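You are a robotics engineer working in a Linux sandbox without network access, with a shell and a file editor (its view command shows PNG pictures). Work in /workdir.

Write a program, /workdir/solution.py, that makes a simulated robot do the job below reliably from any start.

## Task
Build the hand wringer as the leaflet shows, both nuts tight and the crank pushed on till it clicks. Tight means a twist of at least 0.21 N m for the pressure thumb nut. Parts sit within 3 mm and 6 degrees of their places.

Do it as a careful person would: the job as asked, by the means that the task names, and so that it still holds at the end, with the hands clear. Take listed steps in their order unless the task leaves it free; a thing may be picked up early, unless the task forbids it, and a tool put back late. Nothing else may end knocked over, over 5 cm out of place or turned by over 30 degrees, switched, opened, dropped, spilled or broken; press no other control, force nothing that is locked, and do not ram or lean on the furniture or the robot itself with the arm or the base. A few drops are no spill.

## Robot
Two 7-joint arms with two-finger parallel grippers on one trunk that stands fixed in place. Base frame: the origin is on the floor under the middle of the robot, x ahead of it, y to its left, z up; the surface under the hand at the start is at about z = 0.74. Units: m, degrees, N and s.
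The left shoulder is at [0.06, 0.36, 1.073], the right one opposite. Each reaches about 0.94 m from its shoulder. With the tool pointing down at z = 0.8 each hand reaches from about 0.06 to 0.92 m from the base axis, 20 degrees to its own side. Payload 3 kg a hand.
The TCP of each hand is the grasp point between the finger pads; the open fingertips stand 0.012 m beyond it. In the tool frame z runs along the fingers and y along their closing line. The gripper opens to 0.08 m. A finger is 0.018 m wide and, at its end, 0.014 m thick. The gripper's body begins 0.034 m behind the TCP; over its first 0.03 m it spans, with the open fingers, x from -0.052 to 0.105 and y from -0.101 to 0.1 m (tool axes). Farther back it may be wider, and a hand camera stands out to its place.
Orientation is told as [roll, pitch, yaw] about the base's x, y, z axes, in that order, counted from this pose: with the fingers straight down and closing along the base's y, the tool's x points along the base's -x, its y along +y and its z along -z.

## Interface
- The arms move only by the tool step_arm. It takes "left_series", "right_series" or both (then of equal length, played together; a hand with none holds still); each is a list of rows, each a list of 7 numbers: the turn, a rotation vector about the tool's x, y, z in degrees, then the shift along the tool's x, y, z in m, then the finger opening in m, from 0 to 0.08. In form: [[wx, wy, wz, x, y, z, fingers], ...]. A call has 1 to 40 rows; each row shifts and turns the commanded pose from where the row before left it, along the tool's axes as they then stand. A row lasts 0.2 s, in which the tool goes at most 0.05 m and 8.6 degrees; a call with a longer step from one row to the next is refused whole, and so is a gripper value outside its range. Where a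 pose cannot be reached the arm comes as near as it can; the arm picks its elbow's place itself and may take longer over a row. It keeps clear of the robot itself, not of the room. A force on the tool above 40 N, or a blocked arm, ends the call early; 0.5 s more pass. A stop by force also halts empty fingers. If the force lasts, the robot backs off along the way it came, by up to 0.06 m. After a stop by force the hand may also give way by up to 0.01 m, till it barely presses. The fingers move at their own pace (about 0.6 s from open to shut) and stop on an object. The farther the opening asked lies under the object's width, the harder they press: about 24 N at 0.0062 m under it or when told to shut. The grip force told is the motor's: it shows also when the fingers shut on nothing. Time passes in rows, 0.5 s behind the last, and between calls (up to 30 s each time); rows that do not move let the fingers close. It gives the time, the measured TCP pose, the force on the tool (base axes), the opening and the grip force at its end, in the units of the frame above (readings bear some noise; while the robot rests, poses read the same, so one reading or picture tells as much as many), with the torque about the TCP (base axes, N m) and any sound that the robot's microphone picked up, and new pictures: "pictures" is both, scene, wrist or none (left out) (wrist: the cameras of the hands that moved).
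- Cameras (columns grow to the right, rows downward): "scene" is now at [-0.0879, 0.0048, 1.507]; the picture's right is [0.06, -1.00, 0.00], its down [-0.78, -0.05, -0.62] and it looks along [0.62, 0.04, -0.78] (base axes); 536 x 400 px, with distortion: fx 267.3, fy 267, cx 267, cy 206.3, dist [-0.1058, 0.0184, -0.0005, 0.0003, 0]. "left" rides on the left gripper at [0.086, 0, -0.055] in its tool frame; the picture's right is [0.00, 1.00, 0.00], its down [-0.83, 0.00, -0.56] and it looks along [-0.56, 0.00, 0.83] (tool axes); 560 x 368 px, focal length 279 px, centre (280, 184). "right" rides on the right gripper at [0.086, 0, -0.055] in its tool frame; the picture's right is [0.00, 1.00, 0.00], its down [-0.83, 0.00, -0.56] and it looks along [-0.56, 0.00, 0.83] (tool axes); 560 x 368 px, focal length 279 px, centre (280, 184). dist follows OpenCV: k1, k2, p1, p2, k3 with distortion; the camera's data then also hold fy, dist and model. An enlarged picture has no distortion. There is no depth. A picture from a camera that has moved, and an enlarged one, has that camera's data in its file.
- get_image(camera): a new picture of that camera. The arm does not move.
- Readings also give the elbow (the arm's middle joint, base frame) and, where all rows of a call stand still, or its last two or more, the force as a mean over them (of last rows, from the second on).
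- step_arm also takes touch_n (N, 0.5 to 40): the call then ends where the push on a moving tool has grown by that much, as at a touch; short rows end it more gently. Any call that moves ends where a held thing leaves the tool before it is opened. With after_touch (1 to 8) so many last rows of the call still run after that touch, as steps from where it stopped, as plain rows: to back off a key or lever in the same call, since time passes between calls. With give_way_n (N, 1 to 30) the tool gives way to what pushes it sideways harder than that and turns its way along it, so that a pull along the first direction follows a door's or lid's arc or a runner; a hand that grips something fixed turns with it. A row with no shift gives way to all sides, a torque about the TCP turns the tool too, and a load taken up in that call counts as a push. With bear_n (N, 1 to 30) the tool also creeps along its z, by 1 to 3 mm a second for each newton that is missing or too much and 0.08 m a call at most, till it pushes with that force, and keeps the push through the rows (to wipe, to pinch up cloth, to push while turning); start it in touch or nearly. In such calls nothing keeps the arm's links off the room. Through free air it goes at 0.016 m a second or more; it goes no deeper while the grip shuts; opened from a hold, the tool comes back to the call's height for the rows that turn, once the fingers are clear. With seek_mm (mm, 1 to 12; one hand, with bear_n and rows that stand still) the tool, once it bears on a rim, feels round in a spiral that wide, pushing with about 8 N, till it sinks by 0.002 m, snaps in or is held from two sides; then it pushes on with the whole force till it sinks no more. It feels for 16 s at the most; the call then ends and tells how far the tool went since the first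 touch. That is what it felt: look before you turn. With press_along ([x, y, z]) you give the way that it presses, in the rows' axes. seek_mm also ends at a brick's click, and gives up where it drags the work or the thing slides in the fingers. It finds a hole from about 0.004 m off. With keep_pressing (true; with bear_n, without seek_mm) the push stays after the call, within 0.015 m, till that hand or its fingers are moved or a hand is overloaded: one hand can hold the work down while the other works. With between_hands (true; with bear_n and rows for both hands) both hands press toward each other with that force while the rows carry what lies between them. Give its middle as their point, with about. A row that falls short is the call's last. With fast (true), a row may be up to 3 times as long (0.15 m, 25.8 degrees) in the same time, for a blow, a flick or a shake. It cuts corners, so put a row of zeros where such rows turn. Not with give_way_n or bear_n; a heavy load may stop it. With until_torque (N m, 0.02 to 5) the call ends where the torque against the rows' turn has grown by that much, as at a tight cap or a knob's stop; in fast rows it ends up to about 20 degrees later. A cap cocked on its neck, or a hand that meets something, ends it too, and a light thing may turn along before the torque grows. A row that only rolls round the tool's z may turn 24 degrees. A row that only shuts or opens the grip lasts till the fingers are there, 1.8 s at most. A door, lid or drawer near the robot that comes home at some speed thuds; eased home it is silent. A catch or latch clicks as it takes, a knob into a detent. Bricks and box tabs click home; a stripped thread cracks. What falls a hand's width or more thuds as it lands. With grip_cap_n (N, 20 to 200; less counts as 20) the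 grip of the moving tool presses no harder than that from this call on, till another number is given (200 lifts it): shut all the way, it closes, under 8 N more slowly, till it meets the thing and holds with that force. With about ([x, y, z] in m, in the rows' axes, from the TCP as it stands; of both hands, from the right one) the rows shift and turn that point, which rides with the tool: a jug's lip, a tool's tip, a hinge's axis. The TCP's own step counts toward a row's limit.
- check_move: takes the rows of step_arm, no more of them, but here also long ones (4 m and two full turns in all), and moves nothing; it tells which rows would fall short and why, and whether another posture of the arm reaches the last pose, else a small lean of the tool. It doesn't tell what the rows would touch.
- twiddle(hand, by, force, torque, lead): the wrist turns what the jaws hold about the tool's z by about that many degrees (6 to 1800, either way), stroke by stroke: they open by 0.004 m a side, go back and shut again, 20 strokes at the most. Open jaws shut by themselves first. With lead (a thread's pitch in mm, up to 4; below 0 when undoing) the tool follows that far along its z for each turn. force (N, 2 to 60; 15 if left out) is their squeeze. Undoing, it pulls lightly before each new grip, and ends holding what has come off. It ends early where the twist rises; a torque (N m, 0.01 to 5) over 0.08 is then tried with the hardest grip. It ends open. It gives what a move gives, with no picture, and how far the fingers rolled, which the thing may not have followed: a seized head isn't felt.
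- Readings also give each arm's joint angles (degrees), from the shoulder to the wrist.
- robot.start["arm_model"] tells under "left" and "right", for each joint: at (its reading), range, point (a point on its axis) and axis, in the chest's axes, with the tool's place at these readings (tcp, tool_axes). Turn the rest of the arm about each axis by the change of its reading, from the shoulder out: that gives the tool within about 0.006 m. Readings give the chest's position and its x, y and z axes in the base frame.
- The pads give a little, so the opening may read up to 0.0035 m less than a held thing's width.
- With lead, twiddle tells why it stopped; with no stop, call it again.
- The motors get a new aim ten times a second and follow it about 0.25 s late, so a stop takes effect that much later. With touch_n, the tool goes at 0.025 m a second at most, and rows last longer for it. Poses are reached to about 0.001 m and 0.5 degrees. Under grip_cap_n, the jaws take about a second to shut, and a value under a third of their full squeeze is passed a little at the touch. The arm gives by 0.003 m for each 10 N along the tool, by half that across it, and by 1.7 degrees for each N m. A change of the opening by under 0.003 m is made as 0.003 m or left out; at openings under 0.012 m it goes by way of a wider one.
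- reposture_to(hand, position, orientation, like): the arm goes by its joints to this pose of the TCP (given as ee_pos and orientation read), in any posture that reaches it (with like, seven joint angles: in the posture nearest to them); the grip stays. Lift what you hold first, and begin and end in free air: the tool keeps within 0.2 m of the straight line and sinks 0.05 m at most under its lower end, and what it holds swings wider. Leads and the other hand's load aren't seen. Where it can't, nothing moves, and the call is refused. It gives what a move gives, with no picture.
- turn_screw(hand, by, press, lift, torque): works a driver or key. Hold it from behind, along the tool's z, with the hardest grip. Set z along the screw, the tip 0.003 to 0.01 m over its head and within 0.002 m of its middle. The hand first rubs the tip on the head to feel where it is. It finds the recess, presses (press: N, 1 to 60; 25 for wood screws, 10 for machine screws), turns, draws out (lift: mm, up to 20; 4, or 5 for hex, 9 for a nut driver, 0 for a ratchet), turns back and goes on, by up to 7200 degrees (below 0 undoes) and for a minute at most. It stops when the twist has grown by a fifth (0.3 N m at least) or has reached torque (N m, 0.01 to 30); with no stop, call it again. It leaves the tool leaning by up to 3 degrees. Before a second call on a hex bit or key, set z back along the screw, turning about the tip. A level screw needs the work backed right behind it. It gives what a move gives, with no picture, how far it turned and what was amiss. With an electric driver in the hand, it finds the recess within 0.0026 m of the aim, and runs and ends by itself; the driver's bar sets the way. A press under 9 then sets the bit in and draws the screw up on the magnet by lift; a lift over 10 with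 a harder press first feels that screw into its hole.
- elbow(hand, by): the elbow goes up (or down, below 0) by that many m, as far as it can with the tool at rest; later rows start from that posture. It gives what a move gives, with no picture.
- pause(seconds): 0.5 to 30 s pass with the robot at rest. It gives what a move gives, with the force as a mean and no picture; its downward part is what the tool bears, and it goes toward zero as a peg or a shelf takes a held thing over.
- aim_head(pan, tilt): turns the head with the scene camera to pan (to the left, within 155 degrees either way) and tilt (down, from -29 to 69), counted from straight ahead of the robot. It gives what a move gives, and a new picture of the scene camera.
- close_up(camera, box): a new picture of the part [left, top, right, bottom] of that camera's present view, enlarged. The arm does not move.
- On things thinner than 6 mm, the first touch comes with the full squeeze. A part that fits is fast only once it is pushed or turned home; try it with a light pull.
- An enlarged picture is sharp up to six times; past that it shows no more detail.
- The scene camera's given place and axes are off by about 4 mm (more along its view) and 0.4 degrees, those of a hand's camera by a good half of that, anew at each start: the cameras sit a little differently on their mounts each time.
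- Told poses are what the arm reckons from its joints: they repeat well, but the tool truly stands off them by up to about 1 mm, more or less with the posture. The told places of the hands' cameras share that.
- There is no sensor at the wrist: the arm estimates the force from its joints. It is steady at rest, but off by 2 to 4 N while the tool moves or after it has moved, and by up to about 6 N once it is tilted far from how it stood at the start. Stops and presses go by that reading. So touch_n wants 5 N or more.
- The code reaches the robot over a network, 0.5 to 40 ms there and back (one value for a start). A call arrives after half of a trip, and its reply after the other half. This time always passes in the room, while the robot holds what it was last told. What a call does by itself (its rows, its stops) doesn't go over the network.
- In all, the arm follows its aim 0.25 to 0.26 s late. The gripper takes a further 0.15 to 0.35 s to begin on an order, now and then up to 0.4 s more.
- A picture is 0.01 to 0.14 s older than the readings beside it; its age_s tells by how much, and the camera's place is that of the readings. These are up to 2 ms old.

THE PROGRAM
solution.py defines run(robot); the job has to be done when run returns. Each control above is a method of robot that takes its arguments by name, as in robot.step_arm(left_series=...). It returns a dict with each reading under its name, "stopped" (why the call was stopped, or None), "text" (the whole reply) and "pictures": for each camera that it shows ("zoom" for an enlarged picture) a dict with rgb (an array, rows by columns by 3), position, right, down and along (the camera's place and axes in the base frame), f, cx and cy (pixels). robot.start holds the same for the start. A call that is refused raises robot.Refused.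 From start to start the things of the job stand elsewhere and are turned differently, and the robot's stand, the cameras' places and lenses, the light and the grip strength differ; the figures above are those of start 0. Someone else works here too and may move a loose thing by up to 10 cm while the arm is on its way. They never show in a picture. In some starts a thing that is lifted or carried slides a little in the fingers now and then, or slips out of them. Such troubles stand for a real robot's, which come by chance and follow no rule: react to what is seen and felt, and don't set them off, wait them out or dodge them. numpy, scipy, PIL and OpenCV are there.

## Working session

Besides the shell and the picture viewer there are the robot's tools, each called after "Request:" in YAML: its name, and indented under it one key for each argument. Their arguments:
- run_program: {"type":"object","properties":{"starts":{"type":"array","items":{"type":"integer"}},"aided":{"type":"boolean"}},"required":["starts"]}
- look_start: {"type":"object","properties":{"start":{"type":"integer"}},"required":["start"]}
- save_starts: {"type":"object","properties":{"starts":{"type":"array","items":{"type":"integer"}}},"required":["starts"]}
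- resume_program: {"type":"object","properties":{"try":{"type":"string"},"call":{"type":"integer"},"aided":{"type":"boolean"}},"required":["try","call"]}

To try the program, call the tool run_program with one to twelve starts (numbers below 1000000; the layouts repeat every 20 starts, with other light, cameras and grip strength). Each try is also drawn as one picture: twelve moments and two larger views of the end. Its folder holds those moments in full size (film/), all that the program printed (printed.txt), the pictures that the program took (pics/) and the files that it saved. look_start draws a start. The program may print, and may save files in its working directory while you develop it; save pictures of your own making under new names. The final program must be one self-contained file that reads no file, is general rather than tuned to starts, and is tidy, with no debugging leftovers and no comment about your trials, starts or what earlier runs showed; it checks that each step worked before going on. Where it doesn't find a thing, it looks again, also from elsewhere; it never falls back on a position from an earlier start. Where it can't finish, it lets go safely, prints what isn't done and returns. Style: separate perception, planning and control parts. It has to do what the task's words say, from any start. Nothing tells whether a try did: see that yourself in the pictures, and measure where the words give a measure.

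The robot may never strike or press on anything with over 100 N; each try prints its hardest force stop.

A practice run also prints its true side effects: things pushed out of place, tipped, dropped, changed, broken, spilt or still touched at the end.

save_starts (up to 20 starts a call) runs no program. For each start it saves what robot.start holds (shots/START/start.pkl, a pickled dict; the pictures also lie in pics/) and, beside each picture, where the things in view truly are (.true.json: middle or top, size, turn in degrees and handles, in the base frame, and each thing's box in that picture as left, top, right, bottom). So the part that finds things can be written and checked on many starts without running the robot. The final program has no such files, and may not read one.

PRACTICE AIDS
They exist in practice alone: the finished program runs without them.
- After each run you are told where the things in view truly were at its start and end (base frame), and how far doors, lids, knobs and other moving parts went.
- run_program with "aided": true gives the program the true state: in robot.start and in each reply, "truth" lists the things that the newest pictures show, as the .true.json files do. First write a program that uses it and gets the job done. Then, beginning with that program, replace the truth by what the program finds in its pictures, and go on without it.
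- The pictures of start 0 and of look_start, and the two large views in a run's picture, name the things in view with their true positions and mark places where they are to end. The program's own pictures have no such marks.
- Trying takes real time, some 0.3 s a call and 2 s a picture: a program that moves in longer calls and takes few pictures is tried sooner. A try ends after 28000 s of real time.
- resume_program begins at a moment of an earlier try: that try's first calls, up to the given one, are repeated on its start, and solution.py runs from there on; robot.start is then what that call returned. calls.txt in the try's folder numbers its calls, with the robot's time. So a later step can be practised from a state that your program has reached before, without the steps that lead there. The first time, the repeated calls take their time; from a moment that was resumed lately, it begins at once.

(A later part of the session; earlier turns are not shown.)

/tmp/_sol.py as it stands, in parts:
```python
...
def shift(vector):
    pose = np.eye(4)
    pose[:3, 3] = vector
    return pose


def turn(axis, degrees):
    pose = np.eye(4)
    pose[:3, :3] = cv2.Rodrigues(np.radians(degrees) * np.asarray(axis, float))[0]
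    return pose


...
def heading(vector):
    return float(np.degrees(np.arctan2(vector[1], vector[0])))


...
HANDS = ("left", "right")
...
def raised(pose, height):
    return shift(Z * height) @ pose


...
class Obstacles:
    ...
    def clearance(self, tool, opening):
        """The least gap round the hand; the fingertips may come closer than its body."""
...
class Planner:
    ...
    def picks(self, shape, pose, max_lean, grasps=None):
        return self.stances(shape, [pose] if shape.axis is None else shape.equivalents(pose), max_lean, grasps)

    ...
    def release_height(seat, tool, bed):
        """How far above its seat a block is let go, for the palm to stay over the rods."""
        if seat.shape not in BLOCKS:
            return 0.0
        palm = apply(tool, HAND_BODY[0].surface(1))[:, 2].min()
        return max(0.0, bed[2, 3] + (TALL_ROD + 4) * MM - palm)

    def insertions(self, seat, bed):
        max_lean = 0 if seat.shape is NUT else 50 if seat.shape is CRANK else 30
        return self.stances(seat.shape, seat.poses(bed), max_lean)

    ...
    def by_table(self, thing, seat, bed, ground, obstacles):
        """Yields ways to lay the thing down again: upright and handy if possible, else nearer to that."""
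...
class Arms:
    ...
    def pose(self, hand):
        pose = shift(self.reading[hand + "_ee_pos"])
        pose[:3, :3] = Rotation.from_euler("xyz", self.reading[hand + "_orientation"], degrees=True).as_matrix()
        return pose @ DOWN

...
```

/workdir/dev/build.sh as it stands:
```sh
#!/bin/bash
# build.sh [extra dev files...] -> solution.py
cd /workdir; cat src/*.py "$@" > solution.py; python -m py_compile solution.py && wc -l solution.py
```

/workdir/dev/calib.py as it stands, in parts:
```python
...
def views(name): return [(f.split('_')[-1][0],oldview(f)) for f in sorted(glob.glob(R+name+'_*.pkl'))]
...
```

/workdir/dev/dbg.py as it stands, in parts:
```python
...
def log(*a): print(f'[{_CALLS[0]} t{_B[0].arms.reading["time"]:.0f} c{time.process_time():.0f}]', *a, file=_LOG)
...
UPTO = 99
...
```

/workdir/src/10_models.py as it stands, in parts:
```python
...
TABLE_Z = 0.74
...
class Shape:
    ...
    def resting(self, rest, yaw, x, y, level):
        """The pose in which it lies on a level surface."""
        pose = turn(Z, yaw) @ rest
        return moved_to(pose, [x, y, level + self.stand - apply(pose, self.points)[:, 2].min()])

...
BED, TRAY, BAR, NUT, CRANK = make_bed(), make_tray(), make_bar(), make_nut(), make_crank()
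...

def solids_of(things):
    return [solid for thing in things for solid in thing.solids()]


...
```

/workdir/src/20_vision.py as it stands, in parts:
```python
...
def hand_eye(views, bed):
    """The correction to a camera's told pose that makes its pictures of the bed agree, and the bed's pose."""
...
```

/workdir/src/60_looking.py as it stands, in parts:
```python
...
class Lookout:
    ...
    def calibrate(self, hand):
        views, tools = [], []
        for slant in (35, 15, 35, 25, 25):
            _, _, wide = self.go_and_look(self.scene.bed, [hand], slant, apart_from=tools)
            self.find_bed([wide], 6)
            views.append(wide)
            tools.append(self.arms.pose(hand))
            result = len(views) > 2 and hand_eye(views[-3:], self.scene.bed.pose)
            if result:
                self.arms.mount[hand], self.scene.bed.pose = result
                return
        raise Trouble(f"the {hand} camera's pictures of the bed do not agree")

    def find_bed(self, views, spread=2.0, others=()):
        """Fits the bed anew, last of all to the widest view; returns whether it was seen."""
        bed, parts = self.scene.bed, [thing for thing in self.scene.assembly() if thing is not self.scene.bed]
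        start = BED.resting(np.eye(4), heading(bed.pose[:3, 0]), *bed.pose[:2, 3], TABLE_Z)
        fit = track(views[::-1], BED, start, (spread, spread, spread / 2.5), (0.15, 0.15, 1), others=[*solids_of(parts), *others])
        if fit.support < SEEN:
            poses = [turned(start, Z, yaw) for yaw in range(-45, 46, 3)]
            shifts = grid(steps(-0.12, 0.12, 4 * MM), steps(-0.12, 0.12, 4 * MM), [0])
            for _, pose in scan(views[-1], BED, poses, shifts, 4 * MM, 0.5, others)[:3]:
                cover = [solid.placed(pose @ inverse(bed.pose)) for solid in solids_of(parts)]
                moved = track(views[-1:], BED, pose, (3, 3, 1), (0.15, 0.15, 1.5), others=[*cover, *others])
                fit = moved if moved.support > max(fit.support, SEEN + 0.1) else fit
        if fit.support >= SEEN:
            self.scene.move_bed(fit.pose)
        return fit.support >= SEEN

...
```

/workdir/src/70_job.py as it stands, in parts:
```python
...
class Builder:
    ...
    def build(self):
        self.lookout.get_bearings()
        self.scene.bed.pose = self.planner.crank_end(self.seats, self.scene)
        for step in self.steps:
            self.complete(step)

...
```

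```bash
        print(f"Stopped: {trouble}. Not fitted:", ", ".join(seat.shape.name for seat in builder.seats if seat.part is None))
    try:
        builder.withdraw()
    except (Trouble, robot.Refused) as trouble:
        print(f"The hands could not be drawn clear: {trouble}.")
EOF
cat > dev/dbg.py <<'EOF'

# ======== DEBUG
import pickle, time, traceback, sys
np.set_printoptions(precision=2, suppress=True, linewidth=200)
def mmdeg(d): return np.r_[d[:3]*1e3, np.degrees(d[3:])]
_LOG = open('log.txt', 'w', buffering=1); _N = [0]; _B = [None]; _CALLS=[0]
def log(*a): print(f'[{_CALLS[0]} t{_B[0].arms.reading["time"]:.0f} c{time.process_time():.0f}]', *a, file=_LOG)
def _pack(v): return dict(png=cv2.imencode('.webp', np.clip(v.rgb, 0, 255).astype(np.uint8), [cv2.IMWRITE_WEBP_QUALITY, 95])[1], lens=(v.f, *(v.centre + .5)), camera=v.camera, blinds=[(s.pose, s.half) for s in v.blinds], tint=v.tint)
def _sol(ss): return [(s.pose, s.half, s.round) for s in ss]
def keep(name, views, **extra):
    _N[0] += 1
    pickle.dump(dict(views=[_pack(v) for v in views], **extra), open(f'k{_N[0]:03d}_{name}.pkl', 'wb'))
    return f'k{_N[0]:03d}'
def short(shape): return shape.name.split()[0][:3] + shape.name.split()[-1][:2]
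_track = track
_LAST = [None]
def track(views, shape, pose, shifts_mm, turns_degrees, frame=np.eye(4), others=()):
    fit = _track(views, shape, pose, shifts_mm, turns_degrees, frame, others)
    who = sys._getframe(1).f_code.co_name
    if who not in ('measure_seated', 'recognise', '<listcomp>'):
        k = keep(who + '_' + short(shape), views, shape=shape.name, prior=pose, pose=fit.pose, spreads=(shifts_mm, turns_degrees), frame=frame, others=_sol(others))
        log(' ', k, who, short(shape), f's={fit.support:.2f} n={fit.count}', mmdeg(difference(inverse(frame) @ fit.pose, inverse(frame) @ pose)))
    elif who == 'measure_seated' and (_LAST[0] is None or fit.support > _LAST[0].support): _LAST[0] = fit
    return fit
_recognise = recognise
def recognise(view, thing, ground, others):
    r = _recognise(view, thing, ground, others)
    k = keep('recognise_' + short(thing.shape), [view], shape=r.shape.name, prior=thing.pose, pose=r.pose, others=_sol(others), was=thing.shape.name)
    log(' ', k, 'recognise', short(thing.shape), '->', short(r.shape), f'q={r.quality:.2f}', r.pose[:3, 3] * 1e3, 'd', mmdeg(difference(r.pose, r.shape.nearest_twin(thing.pose, r.pose))), 'flat' if levelled(r.shape, r.pose) is not None else 'LEAN')
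    return r
def wrap(cls, name, before=None, after=None):
    f = getattr(cls, name)
    def g(self, *a, **k):
        if before: before(self, *a, **k)
        try: r = f(self, *a, **k)
        except Trouble as e:
            if not getattr(e, 'told', 0): e.told = 1; log('TROUBLE in', name, ':', e)
            raise
        if after: after(self, r, *a, **k)
        return r
    setattr(cls, name, g)
def _ms(self, r, seat, thing, views, *a):
    k = keep('seated_' + short(seat.shape), views, shape=seat.shape.name, prior=self.scene.bed.pose @ seat.pose, pose=thing.pose, others=_sol(self.scene.cover(thing)), bed=self.scene.bed.pose)
    log(' ', k, 'SEATED', short(seat.shape), f's={_LAST[0].support:.2f}', None if r is None else mmdeg(r)); _LAST[0] = None
wrap(Lookout, 'measure_seated', after=_ms)
wrap(Lookout, 'calibrate', after=lambda s, r, h: log('mount', h, mmdeg(difference(s.arms.mount[h], np.eye(4))), 'bed', s.scene.bed.pose[:3, 3] * 1e3, round(heading(s.scene.bed.pose[:3, 0]), 2)))
def _upd(s, r, views):
    k = keep('survey', views, things=[(t.shape.name, t.pose, t.quality, t.fixed, t.checked) for t in s.things])
    log(k, 'stock', ' '.join(f'{short(t.shape)}:{t.quality:.2f}' for t in s.things if not t.fixed), 'missing', [short(x) for x in s.missing(s.things)])
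wrap(Scene, 'update', after=_upd)
def _way(s, r, seat, thing):
    d, p, e = r; R = s.planner.reach[p.hand]
    log('WAY', short(seat.shape), 'end', np.sign(seat.pose[0, 3]), 'direct' if d else 'RELAY', p.hand, 'pick', p.tool[:3, 3], f'yaw {R.wrist(p.tool)[0]:.0f} lean {lean_of(p.tool):.0f} open {p.opening:.3f} w {p.grasp.width:.3f} cost {p.cost:.1f}', 'end', e.tool[:3, 3], f'yaw {R.wrist(e.tool)[0]:.0f} lean {lean_of(e.tool):.0f} open {e.opening:.3f} cost {e.cost:.1f}')
wrap(Builder, 'choose_way', after=_way)
wrap(Builder, 'advance'); wrap(Builder, 'recover', before=lambda s: log('recover', s.mover.hold and short(s.mover.hold.thing.shape)))
wrap(Mover, 'lay_down'); wrap(Lookout, 'get_bearings')
def _creep(s, r, hand, goal, *a, **k): log('  creep', 'TOUCH' if r else 'free', mmdeg(difference(s.arms.pose(hand), goal)), 'F', np.array(s.arms.reading[hand + '_wrist_force']), 'w', s.arms.width(hand))
wrap(Mover, 'creep', after=_creep)
def _fol(s, r, paths, **k):
    if r and 'touch_n' not in k: log('  STOP', r)
    for line in s.reading['text'].splitlines():
        if 'heard' in line or 'short' in line: log('  TEXT', line[:200])
wrap(Arms, 'follow', after=_fol)
wrap(Arms, 'can_follow', after=lambda s, r, h, p: r or log('  cannot follow', h, p[-1][:3, 3]))
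wrap(Arms, 'screw', after=lambda s, r, h, *a: log('  screw', r, s.reading['stopped'], s.reading.get('fingers rolled'), s.pose(h)[:3, 3] * 1e3, [l for l in s.reading['text'].splitlines() if 'heard' in l]))
class _Count:
    def __init__(self, robot): self._r = robot; self.start = robot.start; self.Refused = robot.Refused
    def __getattr__(self, n):
        f = getattr(self._r, n)
        def g(**k):
            _CALLS[0] += 1
            return f(**k)
        return g
_init = Builder.__init__
def _newinit(self, robot): _init(self, robot); _B[0] = self
Builder.__init__ = _newinit
def _state(b):
    return dict(things=[(t.shape.name, t.pose, t.quality, t.checked, t.fixed) for t in b.scene.things], mount=b.arms.mount, tint=b.arms.tint, opening=dict(b.arms.opening),
                ground=(b.scene.ground.table, b.scene.ground.bare.astype(np.float16), _sol(b.scene.ground.boards)), parts=[s.part and b.scene.things.index(s.part) for s in b.seats])
def _save(b, *a): pickle.dump(_state(b), open(f'state{_CALLS[0]:04d}.pkl', 'wb'))
wrap(Builder, 'advance', before=_save)
UPTO = 99
_steps = make_steps
def make_steps(): return _steps()[:UPTO]
_run = run
def run(robot):
    try: _run(_Count(robot))
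    except Exception: log(traceback.format_exc()); print(traceback.format_exc()[-600:])
    log('END'); print('cpu', round(time.process_time()), 'troubles', sum('TROUBLE' in l for l in open('log.txt')))
EOF
echo 'UPTO=3' > dev/opt.py; dev/build.sh dev/dbg.py dev/opt.py; python -m pyflakes solution.py 2>/dev/null | head
cat > dev/t_plan.py <<'EOF'
exec(open('/workdir/dev/lib.py').read())
SH={s.name:s for s in [*KIT,LEAFLET]}
def scene_of(l):
    d=pickle.load(open(f'/tmp/scene{l}.pkl','rb')); sc=Scene()
    sc.things=[Thing(SH[n],p,q,fixed=SH[n] in (BED,LEAFLET)) for n,p,q in d['things']]
    for t in sc.things:
        f=levelled(t.shape,t.pose) if t.shape is not LEAFLET else None
        if f is not None: t.pose=f
    sc.bed=[t for t in sc.things if t.shape is BED][0]; sc.bed.pose=BED.resting(np.eye(4),heading(sc.bed.pose[:3,0]),*sc.bed.pose[:2,3],TABLE_Z)
    g=Ground.__new__(Ground); g.boards=[Solid(*b) for b in d['boards']]; g.table=d['table']; g.bare=d['wood']; sc.ground=g
    return sc
for l in map(int,sys.argv[1:]):
    sc=scene_of(l); pl=Planner([0,0,1.0728]); st=make_steps(); seats=[s for x in st for s in x]; t0=time.time()
    sc.bed.pose=pl.crank_end(seats,sc); o=f'{l} yaw {heading(sc.bed.pose[:3,0]):.0f} ({time.time()-t0:.1f}s)'
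    for step in st:
        for _ in range(6):
            op=[s for s in step if s.part is None]
            if not op or not sc.loose(step[0].shape): break
            seat,th,pick=pl.assign(op,sc.loose(step[0].shape),sc); ob=obstacles_in(sc,th)
            vp=next(pl.viewpoints(th,sc.cover(th),obstacles_in(sc),[pick.hand] if pick else HANDS,32,pick and pick.tool),None)
            w=next(pl.to_seat(th.pose,seat,sc.bed.pose,ob),None); n=th.shape.name.split()[0][:3]
            if w: o+=f' {n}:{w[1].hand[0]}{w[0]:.1f}'+('' if vp else '(noview)'); th.pose=w[2].pose; th.fixed=True; seat.part=th
            else:
                t1=time.time(); w=next(pl.by_table(th,seat,sc.bed.pose,sc.ground,ob),None)
                o+=f' {n}:RELAY({time.time()-t1:.0f}s)'+(f'{w[1].hand[0]}{w[0]:.1f}' if w else 'FAIL')
                if not w: th.pose=sc.bed.pose@seat.pose; th.fixed=True; seat.part=th
                else: th.pose=w[2].pose
    print(o,f'{time.time()-t0:.0f}s')
EOF
python dev/t_plan.py 0 1 2 3 4 5 6 7 8 9
```

```text
1987 solution.py
Still running in the background as job /tmp/bash_jobs.1000/a9dbeb69fbd1 (pid 2691).
```

```bash
cd /workdir; cat /tmp/bash_jobs.1000/a9dbeb69fbd1/stdout; kill -- -$(cat /tmp/bash_jobs.1000/a9dbeb69fbd1/pid); timeout 200 python -u -m cProfile -o /tmp/prof dev/t_plan.py 0; python -c "
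import pstats; pstats.Stats('/tmp/prof').sort_stats('cumtime').print_stats(22)" | tail -26 | cut -c1-130
```

```text
1987 solution.py
0 yaw -76 (0.2s) low:l1.1 low:r1.0 dri:r2.4 cre:r1.9 mid:r0.9 mid:l0.9 red:l1.7 top:l1.4 top:r1.9 rub:r1.8 rub:r1.8 top:l1.8 thu:l1.0 thu:r1.2 cra:r1.9 12s

   ncalls  tottime  percall  cumtime  percall filename:lineno(function)
    519/1    0.008    0.000   12.784   12.784 {built-in method builtins.exec}
        1    0.003    0.003   12.784   12.784 dev/t_plan.py:1(<module>)
       15    0.004    0.000    7.421    0.495 /tmp/_sol.py:1327(assign)
      143    0.000    0.000    6.525    0.046 {built-in method builtins.next}
       49    0.001    0.000    5.174    0.106 /tmp/_sol.py:1273(to_seat)
22516/17828    0.010    0.000    5.172    0.000 {built-in method builtins.min}
       97    0.025    0.000    5.160    0.053 /tmp/_sol.py:1257(pairs)
      102    0.112    0.001    5.150    0.050 /tmp/_sol.py:1212(stances)
     1635    0.010    0.000    5.121    0.003 /tmp/_sol.py:1232(crowding)
     6804    0.009    0.000    5.106    0.001 /tmp/_sol.py:1238(<genexpr>)
     4553    0.357    0.000    5.040    0.001 /tmp/_sol.py:1094(clearance)
    52148    0.087    0.000    4.962    0.000 /tmp/_sol.py:1063(strain)
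108280/32756    0.036    0.000    4.830    0.000 {built-in method builtins.max}
    75792    0.023    0.000    4.805    0.000 /tmp/_sol.py:1223(<genexpr>)
    50003    0.394    0.000    4.049    0.000 /tmp/_sol.py:1056(wrist)
       53    0.000    0.000    3.938    0.074 /tmp/_sol.py:1253(insertions)
    63742    0.736    0.000    3.598    0.000 /tmp/_sol.py:117(gap)
      772    0.002    0.000    3.351    0.004 /tmp/_sol.py:1265(<lambda>)
   430096    2.622    0.000    2.622    0.000 {method 'reduce' of 'numpy.ufunc' objects}
      825    0.004    0.000    1.760    0.002 /tmp/_sol.py:1275(end_crowding)
    88434    0.033    0.000    1.647    0.000 {method 'max' of 'numpy.ndarray' objects}
```

```bash
cd /workdir; for l in 1 2 3 4 5 6 7 8 9; do echo $l; done | xargs -P2 -I{} sh -c 'timeout 60 python -u dev/t_plan.py {} || echo {} TIMEOUT'; wc -l src/*
```

```text
2 TIMEOUT
1 TIMEOUT
4 yaw 137 (0.2s) low:r1.6 dri:RELAY(1s)FAIL cre:r2.7 mid:r0.9 mid:l1.0 red:l1.8 top:l1.3 top:r2.1 rub:l1.8 rub:RELAY(12s)FAIL top:l1.8 thu:l1.0 thu:r1.1 cra:r4.0 26s
3 TIMEOUT
5 TIMEOUT
7 yaw -79 (0.1s) low:r1.1 low:RELAY(20s)FAIL dri:r2.1 cre:r1.9 mid:r0.9 mid:l1.0 red:l1.7 top:l1.4 top:r1.9 rub:r1.8 rub:r1.8 top:RELAY(0s)FAIL thu:r1.1 thu:l2.2 cra:r2.3 30s
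6 TIMEOUT
8 yaw -85 (0.1s) low:l0.9 low:r2.2 dri:r2.1 cre:r2.0 mid:l0.9 mid:r0.9 red:l1.7 top:l1.4 top:r1.4 rub:r1.8 rub:r1.9 top:l1.9 thu:l1.1 cra:r2.4 9s
9 TIMEOUT
  174 src/00_geometry.py
  279 src/10_models.py
  287 src/20_vision.py
  261 src/30_finding.py
  351 src/40_planning.py
  204 src/50_control.py
  148 src/60_looking.py
  193 src/70_job.py
 1897 total
```

Request:
run_program:
  starts: [0]

```text
start 0: the program ran to its end; ended at 206 s after 173 calls; force stops 0; side effects: none; picture: runs/012_start0/film.png
truly, at the start (base frame, m): wringer bed middle [0.501, 0.084, 0.815], turned -77.0 degrees; lower bearing block middle [0.753, 0.445, 0.759], turned -84.0 degrees; middle bearing block middle [0.448, 0.343, 0.767], turned -90.0 degrees; top bearing block middle [0.448, 0.399, 0.758], turned -90.0 degrees; rubber buffer middle [0.39, 0.268, 0.755], turned -165.0 degrees; lower bearing block middle [0.378, 0.05, 0.759], turned 113.0 degrees; middle bearing block middle [0.448, -0.203, 0.767], turned -90.0 degrees; top bearing block middle [0.448, -0.259, 0.758], turned -90.0 degrees; rubber buffer middle [0.448, -0.315, 0.755], turned -90.0 degrees; drip tray middle [0.535, -0.184, 0.756], turned -90.0 degrees; cream drive roller middle [0.614, -0.24, 0.767], turned 0.0 degrees; red top roller middle [0.614, 0.38, 0.767], turned 0.0 degrees; top bar middle [0.535, 0.38, 0.755], turned -90.0 degrees; pressure thumb nut middle [0.352, 0.153, 0.747], turned 81.0 degrees; pressure thumb nut middle [0.347, -0.023, 0.747], turned 77.0 degrees; crank middle [0.534, -0.325, 0.759], turned 67.0 degrees
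truly, at the end (base frame, m): wringer bed middle [0.501, 0.084, 0.815], turned -77.0 degrees; lower bearing block middle [0.479, 0.18, 0.779], turned -77.0 degrees; middle bearing block middle [0.448, 0.343, 0.767], turned -90.0 degrees; top bearing block middle [0.448, 0.399, 0.758], turned -90.0 degrees; rubber buffer middle [0.39, 0.268, 0.755], turned -165.0 degrees; lower bearing block middle [0.523, -0.011, 0.779], turned 103.0 degrees; middle bearing block middle [0.448, -0.203, 0.767], turned -90.0 degrees; top bearing block middle [0.448, -0.259, 0.758], turned -90.0 degrees; rubber buffer middle [0.448, -0.315, 0.755], turned -90.0 degrees; drip tray middle [0.501, 0.084, 0.767], turned -76.0 degrees; cream drive roller middle [0.502, 0.076, 0.797], turned 13.0 degrees; red top roller middle [0.614, 0.38, 0.767], turned 0.0 degrees; top bar middle [0.535, 0.38, 0.755], turned -90.0 degrees; pressure thumb nut middle [0.352, 0.153, 0.747], turned 81.0 degrees; pressure thumb nut middle [0.347, -0.023, 0.747], turned 77.0 degrees; crank middle [0.535, -0.325, 0.759], turned 66.0 degrees
cpu 25 troubles 0
```

```bash
cd /workdir
cut -c1-190 runs/012_start0/log.txt; wc -l runs/012_start0/calls.txt; sed -n '100,104p' runs/012_start0/calls.txt | cut -c1-200
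```

```text
[27 t17 c5]   k001 find_bed bedbe s=0.86 n=723 [-1.19 -5.31  4.07 -0.06  0.01 -0.43]
[31 t21 c5]   k002 find_bed bedbe s=0.90 n=677 [-4.7  -0.34  3.04 -0.02  0.09 -0.01]
[35 t27 c6]   k003 find_bed bedbe s=0.89 n=638 [6.27 4.21 3.61 0.07 0.03 0.09]
[35 t27 c6]   k004 hand_eye bedbe s=0.86 n=723 [-1.59 -3.87  0.53 -0.14 -0.01 -0.08]
[35 t27 c6]   k005 hand_eye bedbe s=0.90 n=677 [-6.29 -4.19 -0.49 -0.08  0.1  -0.1 ]
[35 t27 c6]   k006 hand_eye bedbe s=0.89 n=638 [-0.02  0.03  0.03  0.03  0.02  0.01]
[35 t27 c6] mount left [ 0.7  -2.63 -1.46  0.09  0.04  0.04] bed [500.81  85.19 743.52] 102.92
[40 t35 c7]   k007 find_bed bedbe s=0.85 n=706 [ 0.87 -0.19  2.36  0.04 -0.08  0.25]
[44 t40 c7]   k008 find_bed bedbe s=0.89 n=676 [-1.16  0.04  2.41  0.04 -0.01  0.03]
[48 t46 c7]   k009 find_bed bedbe s=0.87 n=657 [ 2.18 -0.32  2.32 -0.05 -0.05 -0.08]
[48 t46 c7]   k010 hand_eye bedbe s=0.85 n=705 [-1.    0.27  0.09  0.1  -0.06  0.04]
[48 t46 c7]   k011 hand_eye bedbe s=0.89 n=676 [-2.17  0.33  0.12  0.1   0.03  0.08]
[48 t46 c8]   k012 hand_eye bedbe s=0.87 n=657 [ 0.04 -0.02 -0.01 -0.02 -0.03 -0.01]
[48 t46 c8] mount right [-0.61 -0.36 -0.19  0.09  0.05 -0.05] bed [501.6   84.46 742.24] 103.23
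[48 t46 c15] k013 stock rubbu:1.27 thunu:1.24 topbl:1.24 topba:1.23 midbl:1.22 topbl:1.21 midbl:1.20 thunu:1.20 dritr:1.20 rubbu:1.20 redro:1.11 cracr:1.10 lowbl:1.07 crero:1.04 lowbl:1.01 m
[53 t58 c16]   k014 recognise lowbl -> lowbl q=0.93 [380.    50.6  759.94] d [ 0.46  0.35 -1.07 -0.39 -0.25  0.21] flat
[54 t58 c17] WAY lowbl end 1.0 direct right pick [0.38 0.05 0.78] yaw 24 lean 5 open 0.038 w 0.018 cost 0.5 end [ 0.52 -0.01  0.8 ] yaw 13 lean 5 open 0.038 cost 0.5
[58 t64 c17]   k015 confirm lowbl s=0.77 n=229 [-0.37 -0.16  0.56  0.02 -0.1  -0.07]
[60 t67 c17]   creep free [-0.81  0.04 -0.6  -0.04  0.08 -0.22] F [ 0.4 -0.8 -0.7] w 0.0382
[64 t71 c17]   k016 measure_hold lowbl s=0.83 n=194 [-0.48 -0.   -0.41  0.17 -0.23 -0.13]
[67 t74 c17]   k017 measure_hold lowbl s=0.87 n=194 [-0.02  0.2   0.09 -0.04  0.03 -0.09]
[67 t74 c17]   k018 find_bed bedbe s=0.85 n=621 [-0.03 -0.42  1.31  0.03  0.01  0.08]
[70 t76 c17]   k019 measure_hold lowbl s=0.86 n=194 [-0.17  0.11  0.06  0.03 -0.01 -0.04]
[70 t76 c17]   k020 find_bed bedbe s=0.86 n=581 [-0.24  0.1   1.41  0.01  0.02 -0.  ]
[72 t82 c17]   creep free [ 0.02  0.43 -0.67  0.01 -0.03 -0.05] F [ 1.9  0.6 -1. ] w 0.0177
[73 t84 c17]   creep free [ 0.04 -0.28 -0.62  0.01 -0.03 -0.05] F [ 0.8  2.4 -0.2] w 0.0177
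[80 t91 c18]   k021 find_bed bedbe s=0.81 n=750 [-0.04 -0.1   1.54  0.03 -0.11 -0.04]
[80 t91 c18]   k022 SEATED lowbl s=0.82 [-0.5   1.49 -1.    0.73  0.13 -0.65]
[85 t99 c19]   k023 recognise lowbl -> lowbl q=1.04 [754.67 446.2  760.42] d [-0.1   0.62 -1.85  0.29 -0.26 -0.1 ] flat
[86 t99 c19] WAY lowbl end -1.0 direct left pick [0.76 0.45 0.78] yaw 6 lean 5 open 0.038 w 0.018 cost 0.5 end [0.48 0.18 0.8 ] yaw 13 lean 5 open 0.038 cost 0.5
[89 t102 c20]   k024 confirm lowbl s=0.82 n=234 [-0.71 -0.08  1.33 -0.02 -0.12 -0.08]
[91 t106 c20]   creep free [-0.33 -0.33 -0.26 -0.07 -0.05  0.18] F [ 0.6  0.9 -0.3] w 0.0377
[95 t109 c20]   k025 measure_hold lowbl s=0.89 n=205 [-0.52  1.15 -0.94  0.8  -0.09  0.13]
[98 t114 c20]   k026 measure_hold lowbl s=0.89 n=204 [-0.41 -0.19  0.47  0.06  0.07  0.06]
[98 t114 c20]   k027 find_bed bedbe s=0.86 n=544 [ 0.14  1.28  2.56  0.03 -0.01 -0.43]
[101 t116 c20]   k028 measure_hold lowbl s=0.88 n=205 [ 0.52  0.17  0.    0.04 -0.   -0.04]
[101 t116 c20]   k029 find_bed bedbe s=0.85 n=533 [ 0.1   0.32  2.18  0.03 -0.04  0.04]
[103 t121 c20]   creep free [ 0.4  -0.58 -0.15 -0.08 -0.2   0.19] F [ 0.9 -0.6 -0.2] w 0.0177
[104 t123 c20]   creep free [ 0.07  0.5  -0.48 -0.08 -0.2   0.19] F [-0.8 -1.2 -1.7] w 0.0177
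[111 t131 c21]   k030 find_bed bedbe s=0.82 n=598 [-1.29  0.88  3.34 -0.03  0.14  0.03]
[111 t131 c21]   k031 SEATED lowbl s=0.78 [ 0.43  0.7  -0.39 -0.27 -0.3  -0.23]
[116 t139 c22]   k032 recognise dritr -> dritr q=1.21 [ 536.03 -184.15  759.05] d [-0.01 -0.41 -1.61  0.04  0.29  0.03] flat
[117 t139 c22] WAY dritr end 0.0 direct right pick [ 0.54 -0.18  0.77] yaw 90 lean 15 open 0.076 w 0.056 cost 0.7 end [0.5  0.09 0.78] yaw 103 lean 15 open 0.076 cost 0.8
[120 t142 c22]   k033 confirm dritr s=0.95 n=168 [ 0.2   0.82  0.04 -0.11 -0.01  0.02]
[122 t146 c22]   creep free [-0.54  0.02  0.22 -0.14  0.19  0.07] F [-0.2  0.2 -1.7] w 0.0759
[126 t149 c22]   k034 measure_hold dritr s=0.97 n=103 [ 0.23 -0.93  0.87 -0.06  0.16 -0.01]
[129 t153 c22]   k035 measure_hold dritr s=0.94 n=102 [ 0.14  0.12 -0.27 -0.06 -0.88  0.11]
[129 t153 c22]   k036 find_bed bedbe s=0.87 n=142 [ 1.45 -1.76  0.76 -0.06 -0.    0.39]
[132 t156 c22]   k037 measure_hold dritr s=0.97 n=102 [ 0.06  0.12 -0.18 -0.01  0.32 -0.08]
[132 t156 c23]   k038 find_bed bedbe s=0.84 n=170 [0.23 0.04 0.81 0.2  0.05 0.09]
[134 t160 c23]   creep free [-0.37 -0.35 -0.17 -0.1  -0.   -0.2 ] F [-1.2  1.3 -2.5] w 0.0554
[135 t161 c23]   creep free [-0.07  0.04  1.13  0.02 -0.07  0.32] F [-0.3  1.2 -0.4] w 0.0554
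[142 t167 c23]   k039 find_bed bedbe s=0.91 n=417 [-0.39 -0.15  1.81  0.14 -0.06 -0.15]
[142 t167 c23]   k040 SEATED dritr s=0.83 [-0.06  0.68  1.21  0.21 -0.55  0.48]
[146 t172 c24]   k041 recognise crero -> crero q=1.09 [ 615.34 -231.12  768.45] d [-0.32  0.11 -2.44 -0.18 -0.   -0.11] flat
[147 t172 c24] WAY crero end 0.0 direct right pick [ 0.62 -0.23  0.77] yaw 90 lean 20 open 0.056 w 0.036 cost 0.9 end [0.5  0.09 0.8 ] yaw 103 lean 20 open 0.056 cost 1.0
[151 t176 c24]   k042 confirm crero s=0.82 n=283 [ 0.2  -0.15  1.18  0.12  0.   -0.01]
[153 t180 c24]   creep free [-0.03 -0.12  0.04 -0.03  0.28 -0.12] F [-0.2  0.1 -1.7] w 0.0559
[157 t183 c24]   k043 measure_hold crero s=0.80 n=134 [-0.2  -0.9   0.12  0.03  0.04 -0.1 ]
[160 t188 c24]   k044 measure_hold crero s=0.77 n=131 [ 0.29 -0.11  0.5   0.03 -0.15 -0.07]
[160 t188 c24]   k045 find_bed bedbe s=0.90 n=236 [0.01 0.21 1.62 0.08 0.04 0.07]
[163 t191 c25]   k046 measure_hold crero s=0.83 n=133 [ 0.1  -0.05 -0.2  -0.03  0.26  0.08]
[163 t191 c25]   k047 find_bed bedbe s=0.98 n=180 [ 0.16  0.03  1.78  0.04  0.01 -0.  ]
[165 t195 c25]   creep free [ 0.19  0.21  0.58 -0.16 -0.13  0.  ] F [-0.2  0.5 -4.2] w 0.0356
[166 t196 c25]   creep free [-0.11  0.51  0.28  0.24  0.35 -0.03] F [-0.5 -0.6 -2.6] w 0.0356
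[172 t202 c25]   k048 find_bed bedbe s=0.81 n=902 [ 0.11 -0.77  2.03 -0.02 -0.02 -0.04]
[172 t202 c25]   k049 SEATED crero s=0.84 [-0.74 -0.82  0.68 -0.    0.11  0.06]
[172 t202 c25] recover None
[173 t206 c25] END
173 runs/012_start0/calls.txt
100 115.5 s step_arm
101 115.6 s close_up
102 117.5 s step_arm
103 120.7 s step_arm
104 123.4 s step_arm
```

```bash
cd /workdir; python - <<'EOF'
exec(open('dev/ed.py').read()) if False else None
open('dev/ed.py','w').write('''def sub(p,a,b,cnt=1):
    p=F(p); s=open(p).read(); assert a in s,(p,a); open(p,'w').write(s.replace(a,b,cnt))
def between(p,a,b,new):
    p=F(p); s=open(p).read(); i=s.index(a); j=s.index(b,i) if b else len(s); open(p,'w').write(s[:i]+new+s[j:])
def F(p):
    import glob
    return glob.glob(f'/workdir/src/{p:02d}_*')[0] if isinstance(p,int) else p
''')
exec(open('dev/ed.py').read())
sub(10,'''def solids_of(things):''','''def standing(bed):
    """The bed's pose with any measured tilt and height taken out."""
    return shift([*bed[:2, 3], TABLE_Z]) @ turn(Z, heading(bed[:3, 0]))


def solids_of(things):''')
sub(60,"hand_eye(views[-3:], self.scene.bed.pose)","hand_eye(views[-3:], standing(self.scene.bed.pose))")
sub(60,"start = BED.resting(np.eye(4), heading(bed.pose[:3, 0]), *bed.pose[:2, 3], TABLE_Z)","start = standing(bed.pose)")
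s=open('dev/t_plan.py').read()
s=s.replace("for l in map(int,sys.argv[1:]):","RELAY='r' in sys.argv\nfor l in map(int,[a for a in sys.argv[1:] if a!='r']):")
s=s.replace("                t1=time.time(); w=next(pl.by_table(th,seat,sc.bed.pose,sc.ground,ob),None)\n","""                ins=pl.insertions(seat,sc.bed.pose); pk=pl.picks(th.shape,th.pose,60,list(dict.fromkeys(e.grasp for e in ins))); allp=pl.picks(th.shape,th.pose,62)
                lift=lambda e: raised(e.tool,pl.release_height(seat,e.tool,sc.bed.pose))
                cl=lambda ss,f: {h:round(1e3*max([ob.clearance(f(s),s.grasp.width+.007) for s in ss if s.hand==h][:40],default=-1),1) for h in HANDS}
                print(l,th.shape.name,th.pose[:3,3],'zaxis',th.pose[:3,2],'ends',len(ins),cl(ins,lift),'picks',len(pk),cl(pk,lambda s:s.tool),'all',len(allp),cl(allp,lambda s:s.tool))
                t1=time.time(); w=next(pl.by_table(th,seat,sc.bed.pose,sc.ground,ob),None) if RELAY else None
""")
open('dev/t_plan.py','w').write(s)
EOF
for l in 1 2 3 4 5 6 7 9; do echo $l; done | xargs -P2 -I{} sh -c 'timeout 100 python -u dev/t_plan.py {} || echo {} TIMEOUT'
```

```text
1 cream drive roller [ 0.72 -0.13  0.77] zaxis [ 0. -0.  1.] ends 12 {'left': np.float64(9.1), 'right': -1000.0} picks 12 {'left': -1000.0, 'right': np.float64(9.0)} all 12 {'left': -1000.0, 'right': np.float64(9.0)}
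1 rubber buffer [0.44 0.53 0.75] zaxis [-0.32 -0.02  0.95] ends 416 {'left': np.float64(6.8), 'right': -1000.0} picks 98 {'left': np.float64(-0.6), 'right': -1000.0} all 178 {'left': np.float64(-0.6), 'right': -1000.0}
2 thumb nut [0.54 0.35 0.75] zaxis [-0.06 -0.09  0.99] ends 40 {'left': np.float64(7.1), 'right': -1000.0} picks 40 {'left': np.float64(1.9), 'right': -1000.0} all 1196 {'left': np.float64(0.2), 'right': np.float64(-2.7)}
2 yaw 174 (0.1s) low:l1.0 low:r3.6 dri:r2.4 cre:r3.6 mid:r1.0 mid:l2.4 red:l2.4 top:r1.4 top:l3.0 rub:r1.7 rub:l3.6 top:l2.1 thu:r1.2 thu:RELAY(0s)FAIL cra:r2.8 7s
3 lower bearing block [ 0.39 -0.32  0.75] zaxis [-0.09 -0.19 -0.98] ends 320 {'left': np.float64(12.5), 'right': np.float64(12.5)} picks 0 {'left': -1000.0, 'right': -1000.0} all 292 {'left': np.float64(12.2), 'right': np.float64(10.3)}
1 thumb nut [0.43 0.42 0.74] zaxis [-0.04 -0.11  0.99] ends 40 {'left': np.float64(7.1), 'right': -1000.0} picks 40 {'left': np.float64(0.6), 'right': -1000.0} all 1195 {'left': np.float64(0.8), 'right': np.float64(-5.6)}
1 yaw -106 (0.1s) low:l0.8 low:l0.9 dri:l3.6 cre:RELAY(0s)FAIL mid:l0.9 mid:l1.2 red:l1.8 top:l1.3 top:r1.6 rub:r1.4 rub:RELAY(0s)FAIL top:l2.0 thu:r1.8 thu:RELAY(0s)FAIL cra:r1.9 11s
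4 drip tray [ 0.53 -0.18  0.75] zaxis [-0.  0.  1.] ends 16 {'left': np.float64(7.1), 'right': np.float64(7.1)} picks 6 {'left': np.float64(-0.7), 'right': np.float64(-0.7)} all 6 {'left': np.float64(-0.7), 'right': np.float64(-0.7)}
3 rubber buffer [ 0.46 -0.28  0.75] zaxis [-0.01 -0.02  1.  ] ends 584 {'left': np.float64(6.8), 'right': np.float64(6.8)} picks 160 {'left': np.float64(0.3), 'right': np.float64(0.3)} all 280 {'left': np.float64(0.3), 'right': np.float64(0.3)}
3 top bar [0.54 0.43 0.75] zaxis [-0.02 -0.01  1.  ] ends 8 {'left': 20.0, 'right': 20.0} picks 4 {'left': np.float64(1.1), 'right': -1000.0} all 4 {'left': np.float64(1.1), 'right': -1000.0}
4 rubber buffer [0.45 0.51 0.76] zaxis [ 0.   -0.44  0.9 ] ends 780 {'left': np.float64(6.8), 'right': np.float64(6.8)} picks 78 {'left': np.float64(-1.5), 'right': -1000.0} all 160 {'left': np.float64(-1.6), 'right': -1000.0}
4 yaw 137 (0.2s) low:r1.6 dri:RELAY(0s)FAIL cre:r2.7 mid:r0.9 mid:l1.0 red:l1.8 top:l1.3 top:r2.1 rub:l1.8 rub:RELAY(0s)FAIL top:l1.8 thu:l1.0 thu:r1.1 cra:r4.0 12s
5 lower bearing block [ 0.55 -0.02  0.74] zaxis [0.24 0.97 0.02] ends 304 {'left': np.float64(12.5), 'right': np.float64(12.5)} picks 6 {'left': np.float64(-23.0), 'right': np.float64(-23.0)} all 304 {'left': np.float64(5.8), 'right': np.float64(5.8)}
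3 thumb nut [0.49 0.27 0.75] zaxis [-0.12  0.02  0.99] ends 82 {'left': np.float64(7.1), 'right': np.float64(7.1)} picks 82 {'left': np.float64(1.6), 'right': np.float64(1.6)} all 1672 {'left': np.float64(1.0), 'right': np.float64(-0.9)}
3 crank [ 0.57 -0.3   0.75] zaxis [-0.12 -0.04  0.99] ends 7 {'left': np.float64(19.9), 'right': np.float64(19.9)} picks 3 {'left': -1000.0, 'right': np.float64(-2.7)} all 3 {'left': -1000.0, 'right': np.float64(-2.7)}
3 yaw -80 (0.2s) low:l1.1 low:RELAY(0s)FAIL dri:r3.0 cre:r2.6 mid:l0.9 mid:r1.0 red:l2.3 top:l1.3 top:r1.4 rub:r1.9 rub:RELAY(0s)FAIL top:RELAY(0s)FAIL thu:r1.6 thu:RELAY(0s)FAIL cra:RELAY(0s)FAIL 21s
6 lower bearing block [0.63 0.49 0.76] zaxis [-0.48 -0.81 -0.35] ends 156 {'left': np.float64(11.1), 'right': np.float64(11.1)} picks 0 {'left': -1000.0, 'right': -1000.0} all 148 {'left': 20.0, 'right': -1000.0}
5 top bearing block [0.57 0.47 0.75] zaxis [-0. -0.  1.] ends 160 {'left': np.float64(8.9), 'right': np.float64(11.1)} picks 104 {'left': np.float64(2.0), 'right': -1000.0} all 200 {'left': np.float64(2.0), 'right': -1000.0}
5 rubber buffer [0.57 0.37 0.75] zaxis [-0. -0.  1.] ends 320 {'left': np.float64(6.8), 'right': np.float64(10.9)} picks 104 {'left': np.float64(-3.6), 'right': -1000.0} all 188 {'left': np.float64(-3.6), 'right': -1000.0}
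5 top bar [0.66 0.46 0.75] zaxis [-0.02 -0.03  1.  ] ends 12 {'left': 20.0, 'right': 20.0} picks 4 {'left': np.float64(-1.0), 'right': -1000.0} all 4 {'left': np.float64(-1.0), 'right': -1000.0}
6 rubber buffer [0.51 0.07 0.74] zaxis [-0.06 -0.01  1.  ] ends 312 {'left': np.float64(8.8), 'right': np.float64(10.9)} picks 188 {'left': np.float64(-1.1), 'right': np.float64(-1.8)} all 362 {'left': np.float64(-1.1), 'right': np.float64(-1.8)}
5 yaw -166 (0.1s) low:l1.0 low:RELAY(0s)FAIL dri:r2.5 cre:r3.8 mid:l0.9 mid:r1.0 red:l3.4 top:r1.4 top:RELAY(0s)FAIL rub:r1.7 rub:RELAY(0s)FAIL top:RELAY(0s)FAIL thu:l1.1 thu:l1.1 cra:r2.1 18s
6 yaw 179 (0.1s) low:r1.4 low:RELAY(0s)FAIL dri:r2.4 cre:r3.2 mid:r1.0 mid:l1.7 red:l2.0 top:r1.4 top:l2.2 rub:r1.7 rub:RELAY(0s)FAIL top:l2.1 thu:r1.1 thu:l2.6 cra:r2.8 15s
7 lower bearing block [0.33 0.47 0.74] zaxis [-0.99  0.06  0.15] ends 332 {'left': np.float64(12.5), 'right': np.float64(12.5)} picks 4 {'left': np.float64(-46.9), 'right': -1000.0} all 170 {'left': np.float64(-2.9), 'right': np.float64(-8.2)}
9 lower bearing block [0.37 0.28 0.77] zaxis [ 0.38  0.92 -0.03] ends 284 {'left': np.float64(12.5), 'right': np.float64(12.5)} picks 0 {'left': -1000.0, 'right': -1000.0} all 350 {'left': 20.0, 'right': 20.0}
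9 drip tray [ 0.54 -0.13  0.75] zaxis [-0.02 -0.    1.  ] ends 16 {'left': np.float64(7.1), 'right': np.float64(7.1)} picks 4 {'left': np.float64(1.5), 'right': np.float64(1.8)} all 4 {'left': np.float64(1.5), 'right': np.float64(1.8)}
7 top bar [0.55 0.36 0.75] zaxis [-0.02 -0.02  1.  ] ends 8 {'left': 20.0, 'right': 20.0} picks 4 {'left': np.float64(1.6), 'right': -1000.0} all 4 {'left': np.float64(1.6), 'right': -1000.0}
7 yaw -79 (0.1s) low:r1.1 low:RELAY(0s)FAIL dri:r2.1 cre:r1.9 mid:r0.9 mid:l1.0 red:l1.7 top:l1.4 top:r1.9 rub:r1.8 rub:r1.8 top:RELAY(0s)FAIL thu:r1.1 thu:l2.2 cra:r2.3 10s
9 rubber buffer [0.34 0.42 0.75] zaxis [-0.24 -0.04  0.97] ends 568 {'left': np.float64(6.8), 'right': np.float64(7.1)} picks 100 {'left': np.float64(-0.3), 'right': np.float64(-5.1)} all 191 {'left': np.float64(-0.1), 'right': np.float64(-5.1)}
9 thumb nut [0.36 0.59 0.74] zaxis [-0.02  0.02  1.  ] ends 82 {'left': np.float64(7.1), 'right': np.float64(7.1)} picks 40 {'left': np.float64(3.0), 'right': -1000.0} all 1010 {'left': np.float64(3.0), 'right': -1000.0}
9 thumb nut [ 0.53 -0.39  0.74] zaxis [-0.02  0.03  1.  ] ends 82 {'left': np.float64(7.1), 'right': np.float64(7.1)} picks 40 {'left': -1000.0, 'right': np.float64(-0.1)} all 1070 {'left': np.float64(-20.4), 'right': np.float64(-0.4)}
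9 crank [ 0.56 -0.29  0.75] zaxis [-0.06 -0.03  1.  ] ends 12 {'left': np.float64(19.9), 'right': np.float64(19.9)} picks 3 {'left': -1000.0, 'right': np.float64(-0.2)} all 3 {'left': -1000.0, 'right': np.float64(-0.2)}
9 yaw 178 (0.2s) low:l1.0 low:RELAY(0s)FAIL dri:RELAY(0s)FAIL cre:r2.2 mid:l0.8 mid:r0.9 red:l1.8 top:l1.3 top:r1.4 rub:r1.7 rub:RELAY(0s)FAIL top:l1.9 thu:RELAY(0s)FAIL thu:RELAY(0s)FAIL cra:RELAY(0s)FAIL 13s
```

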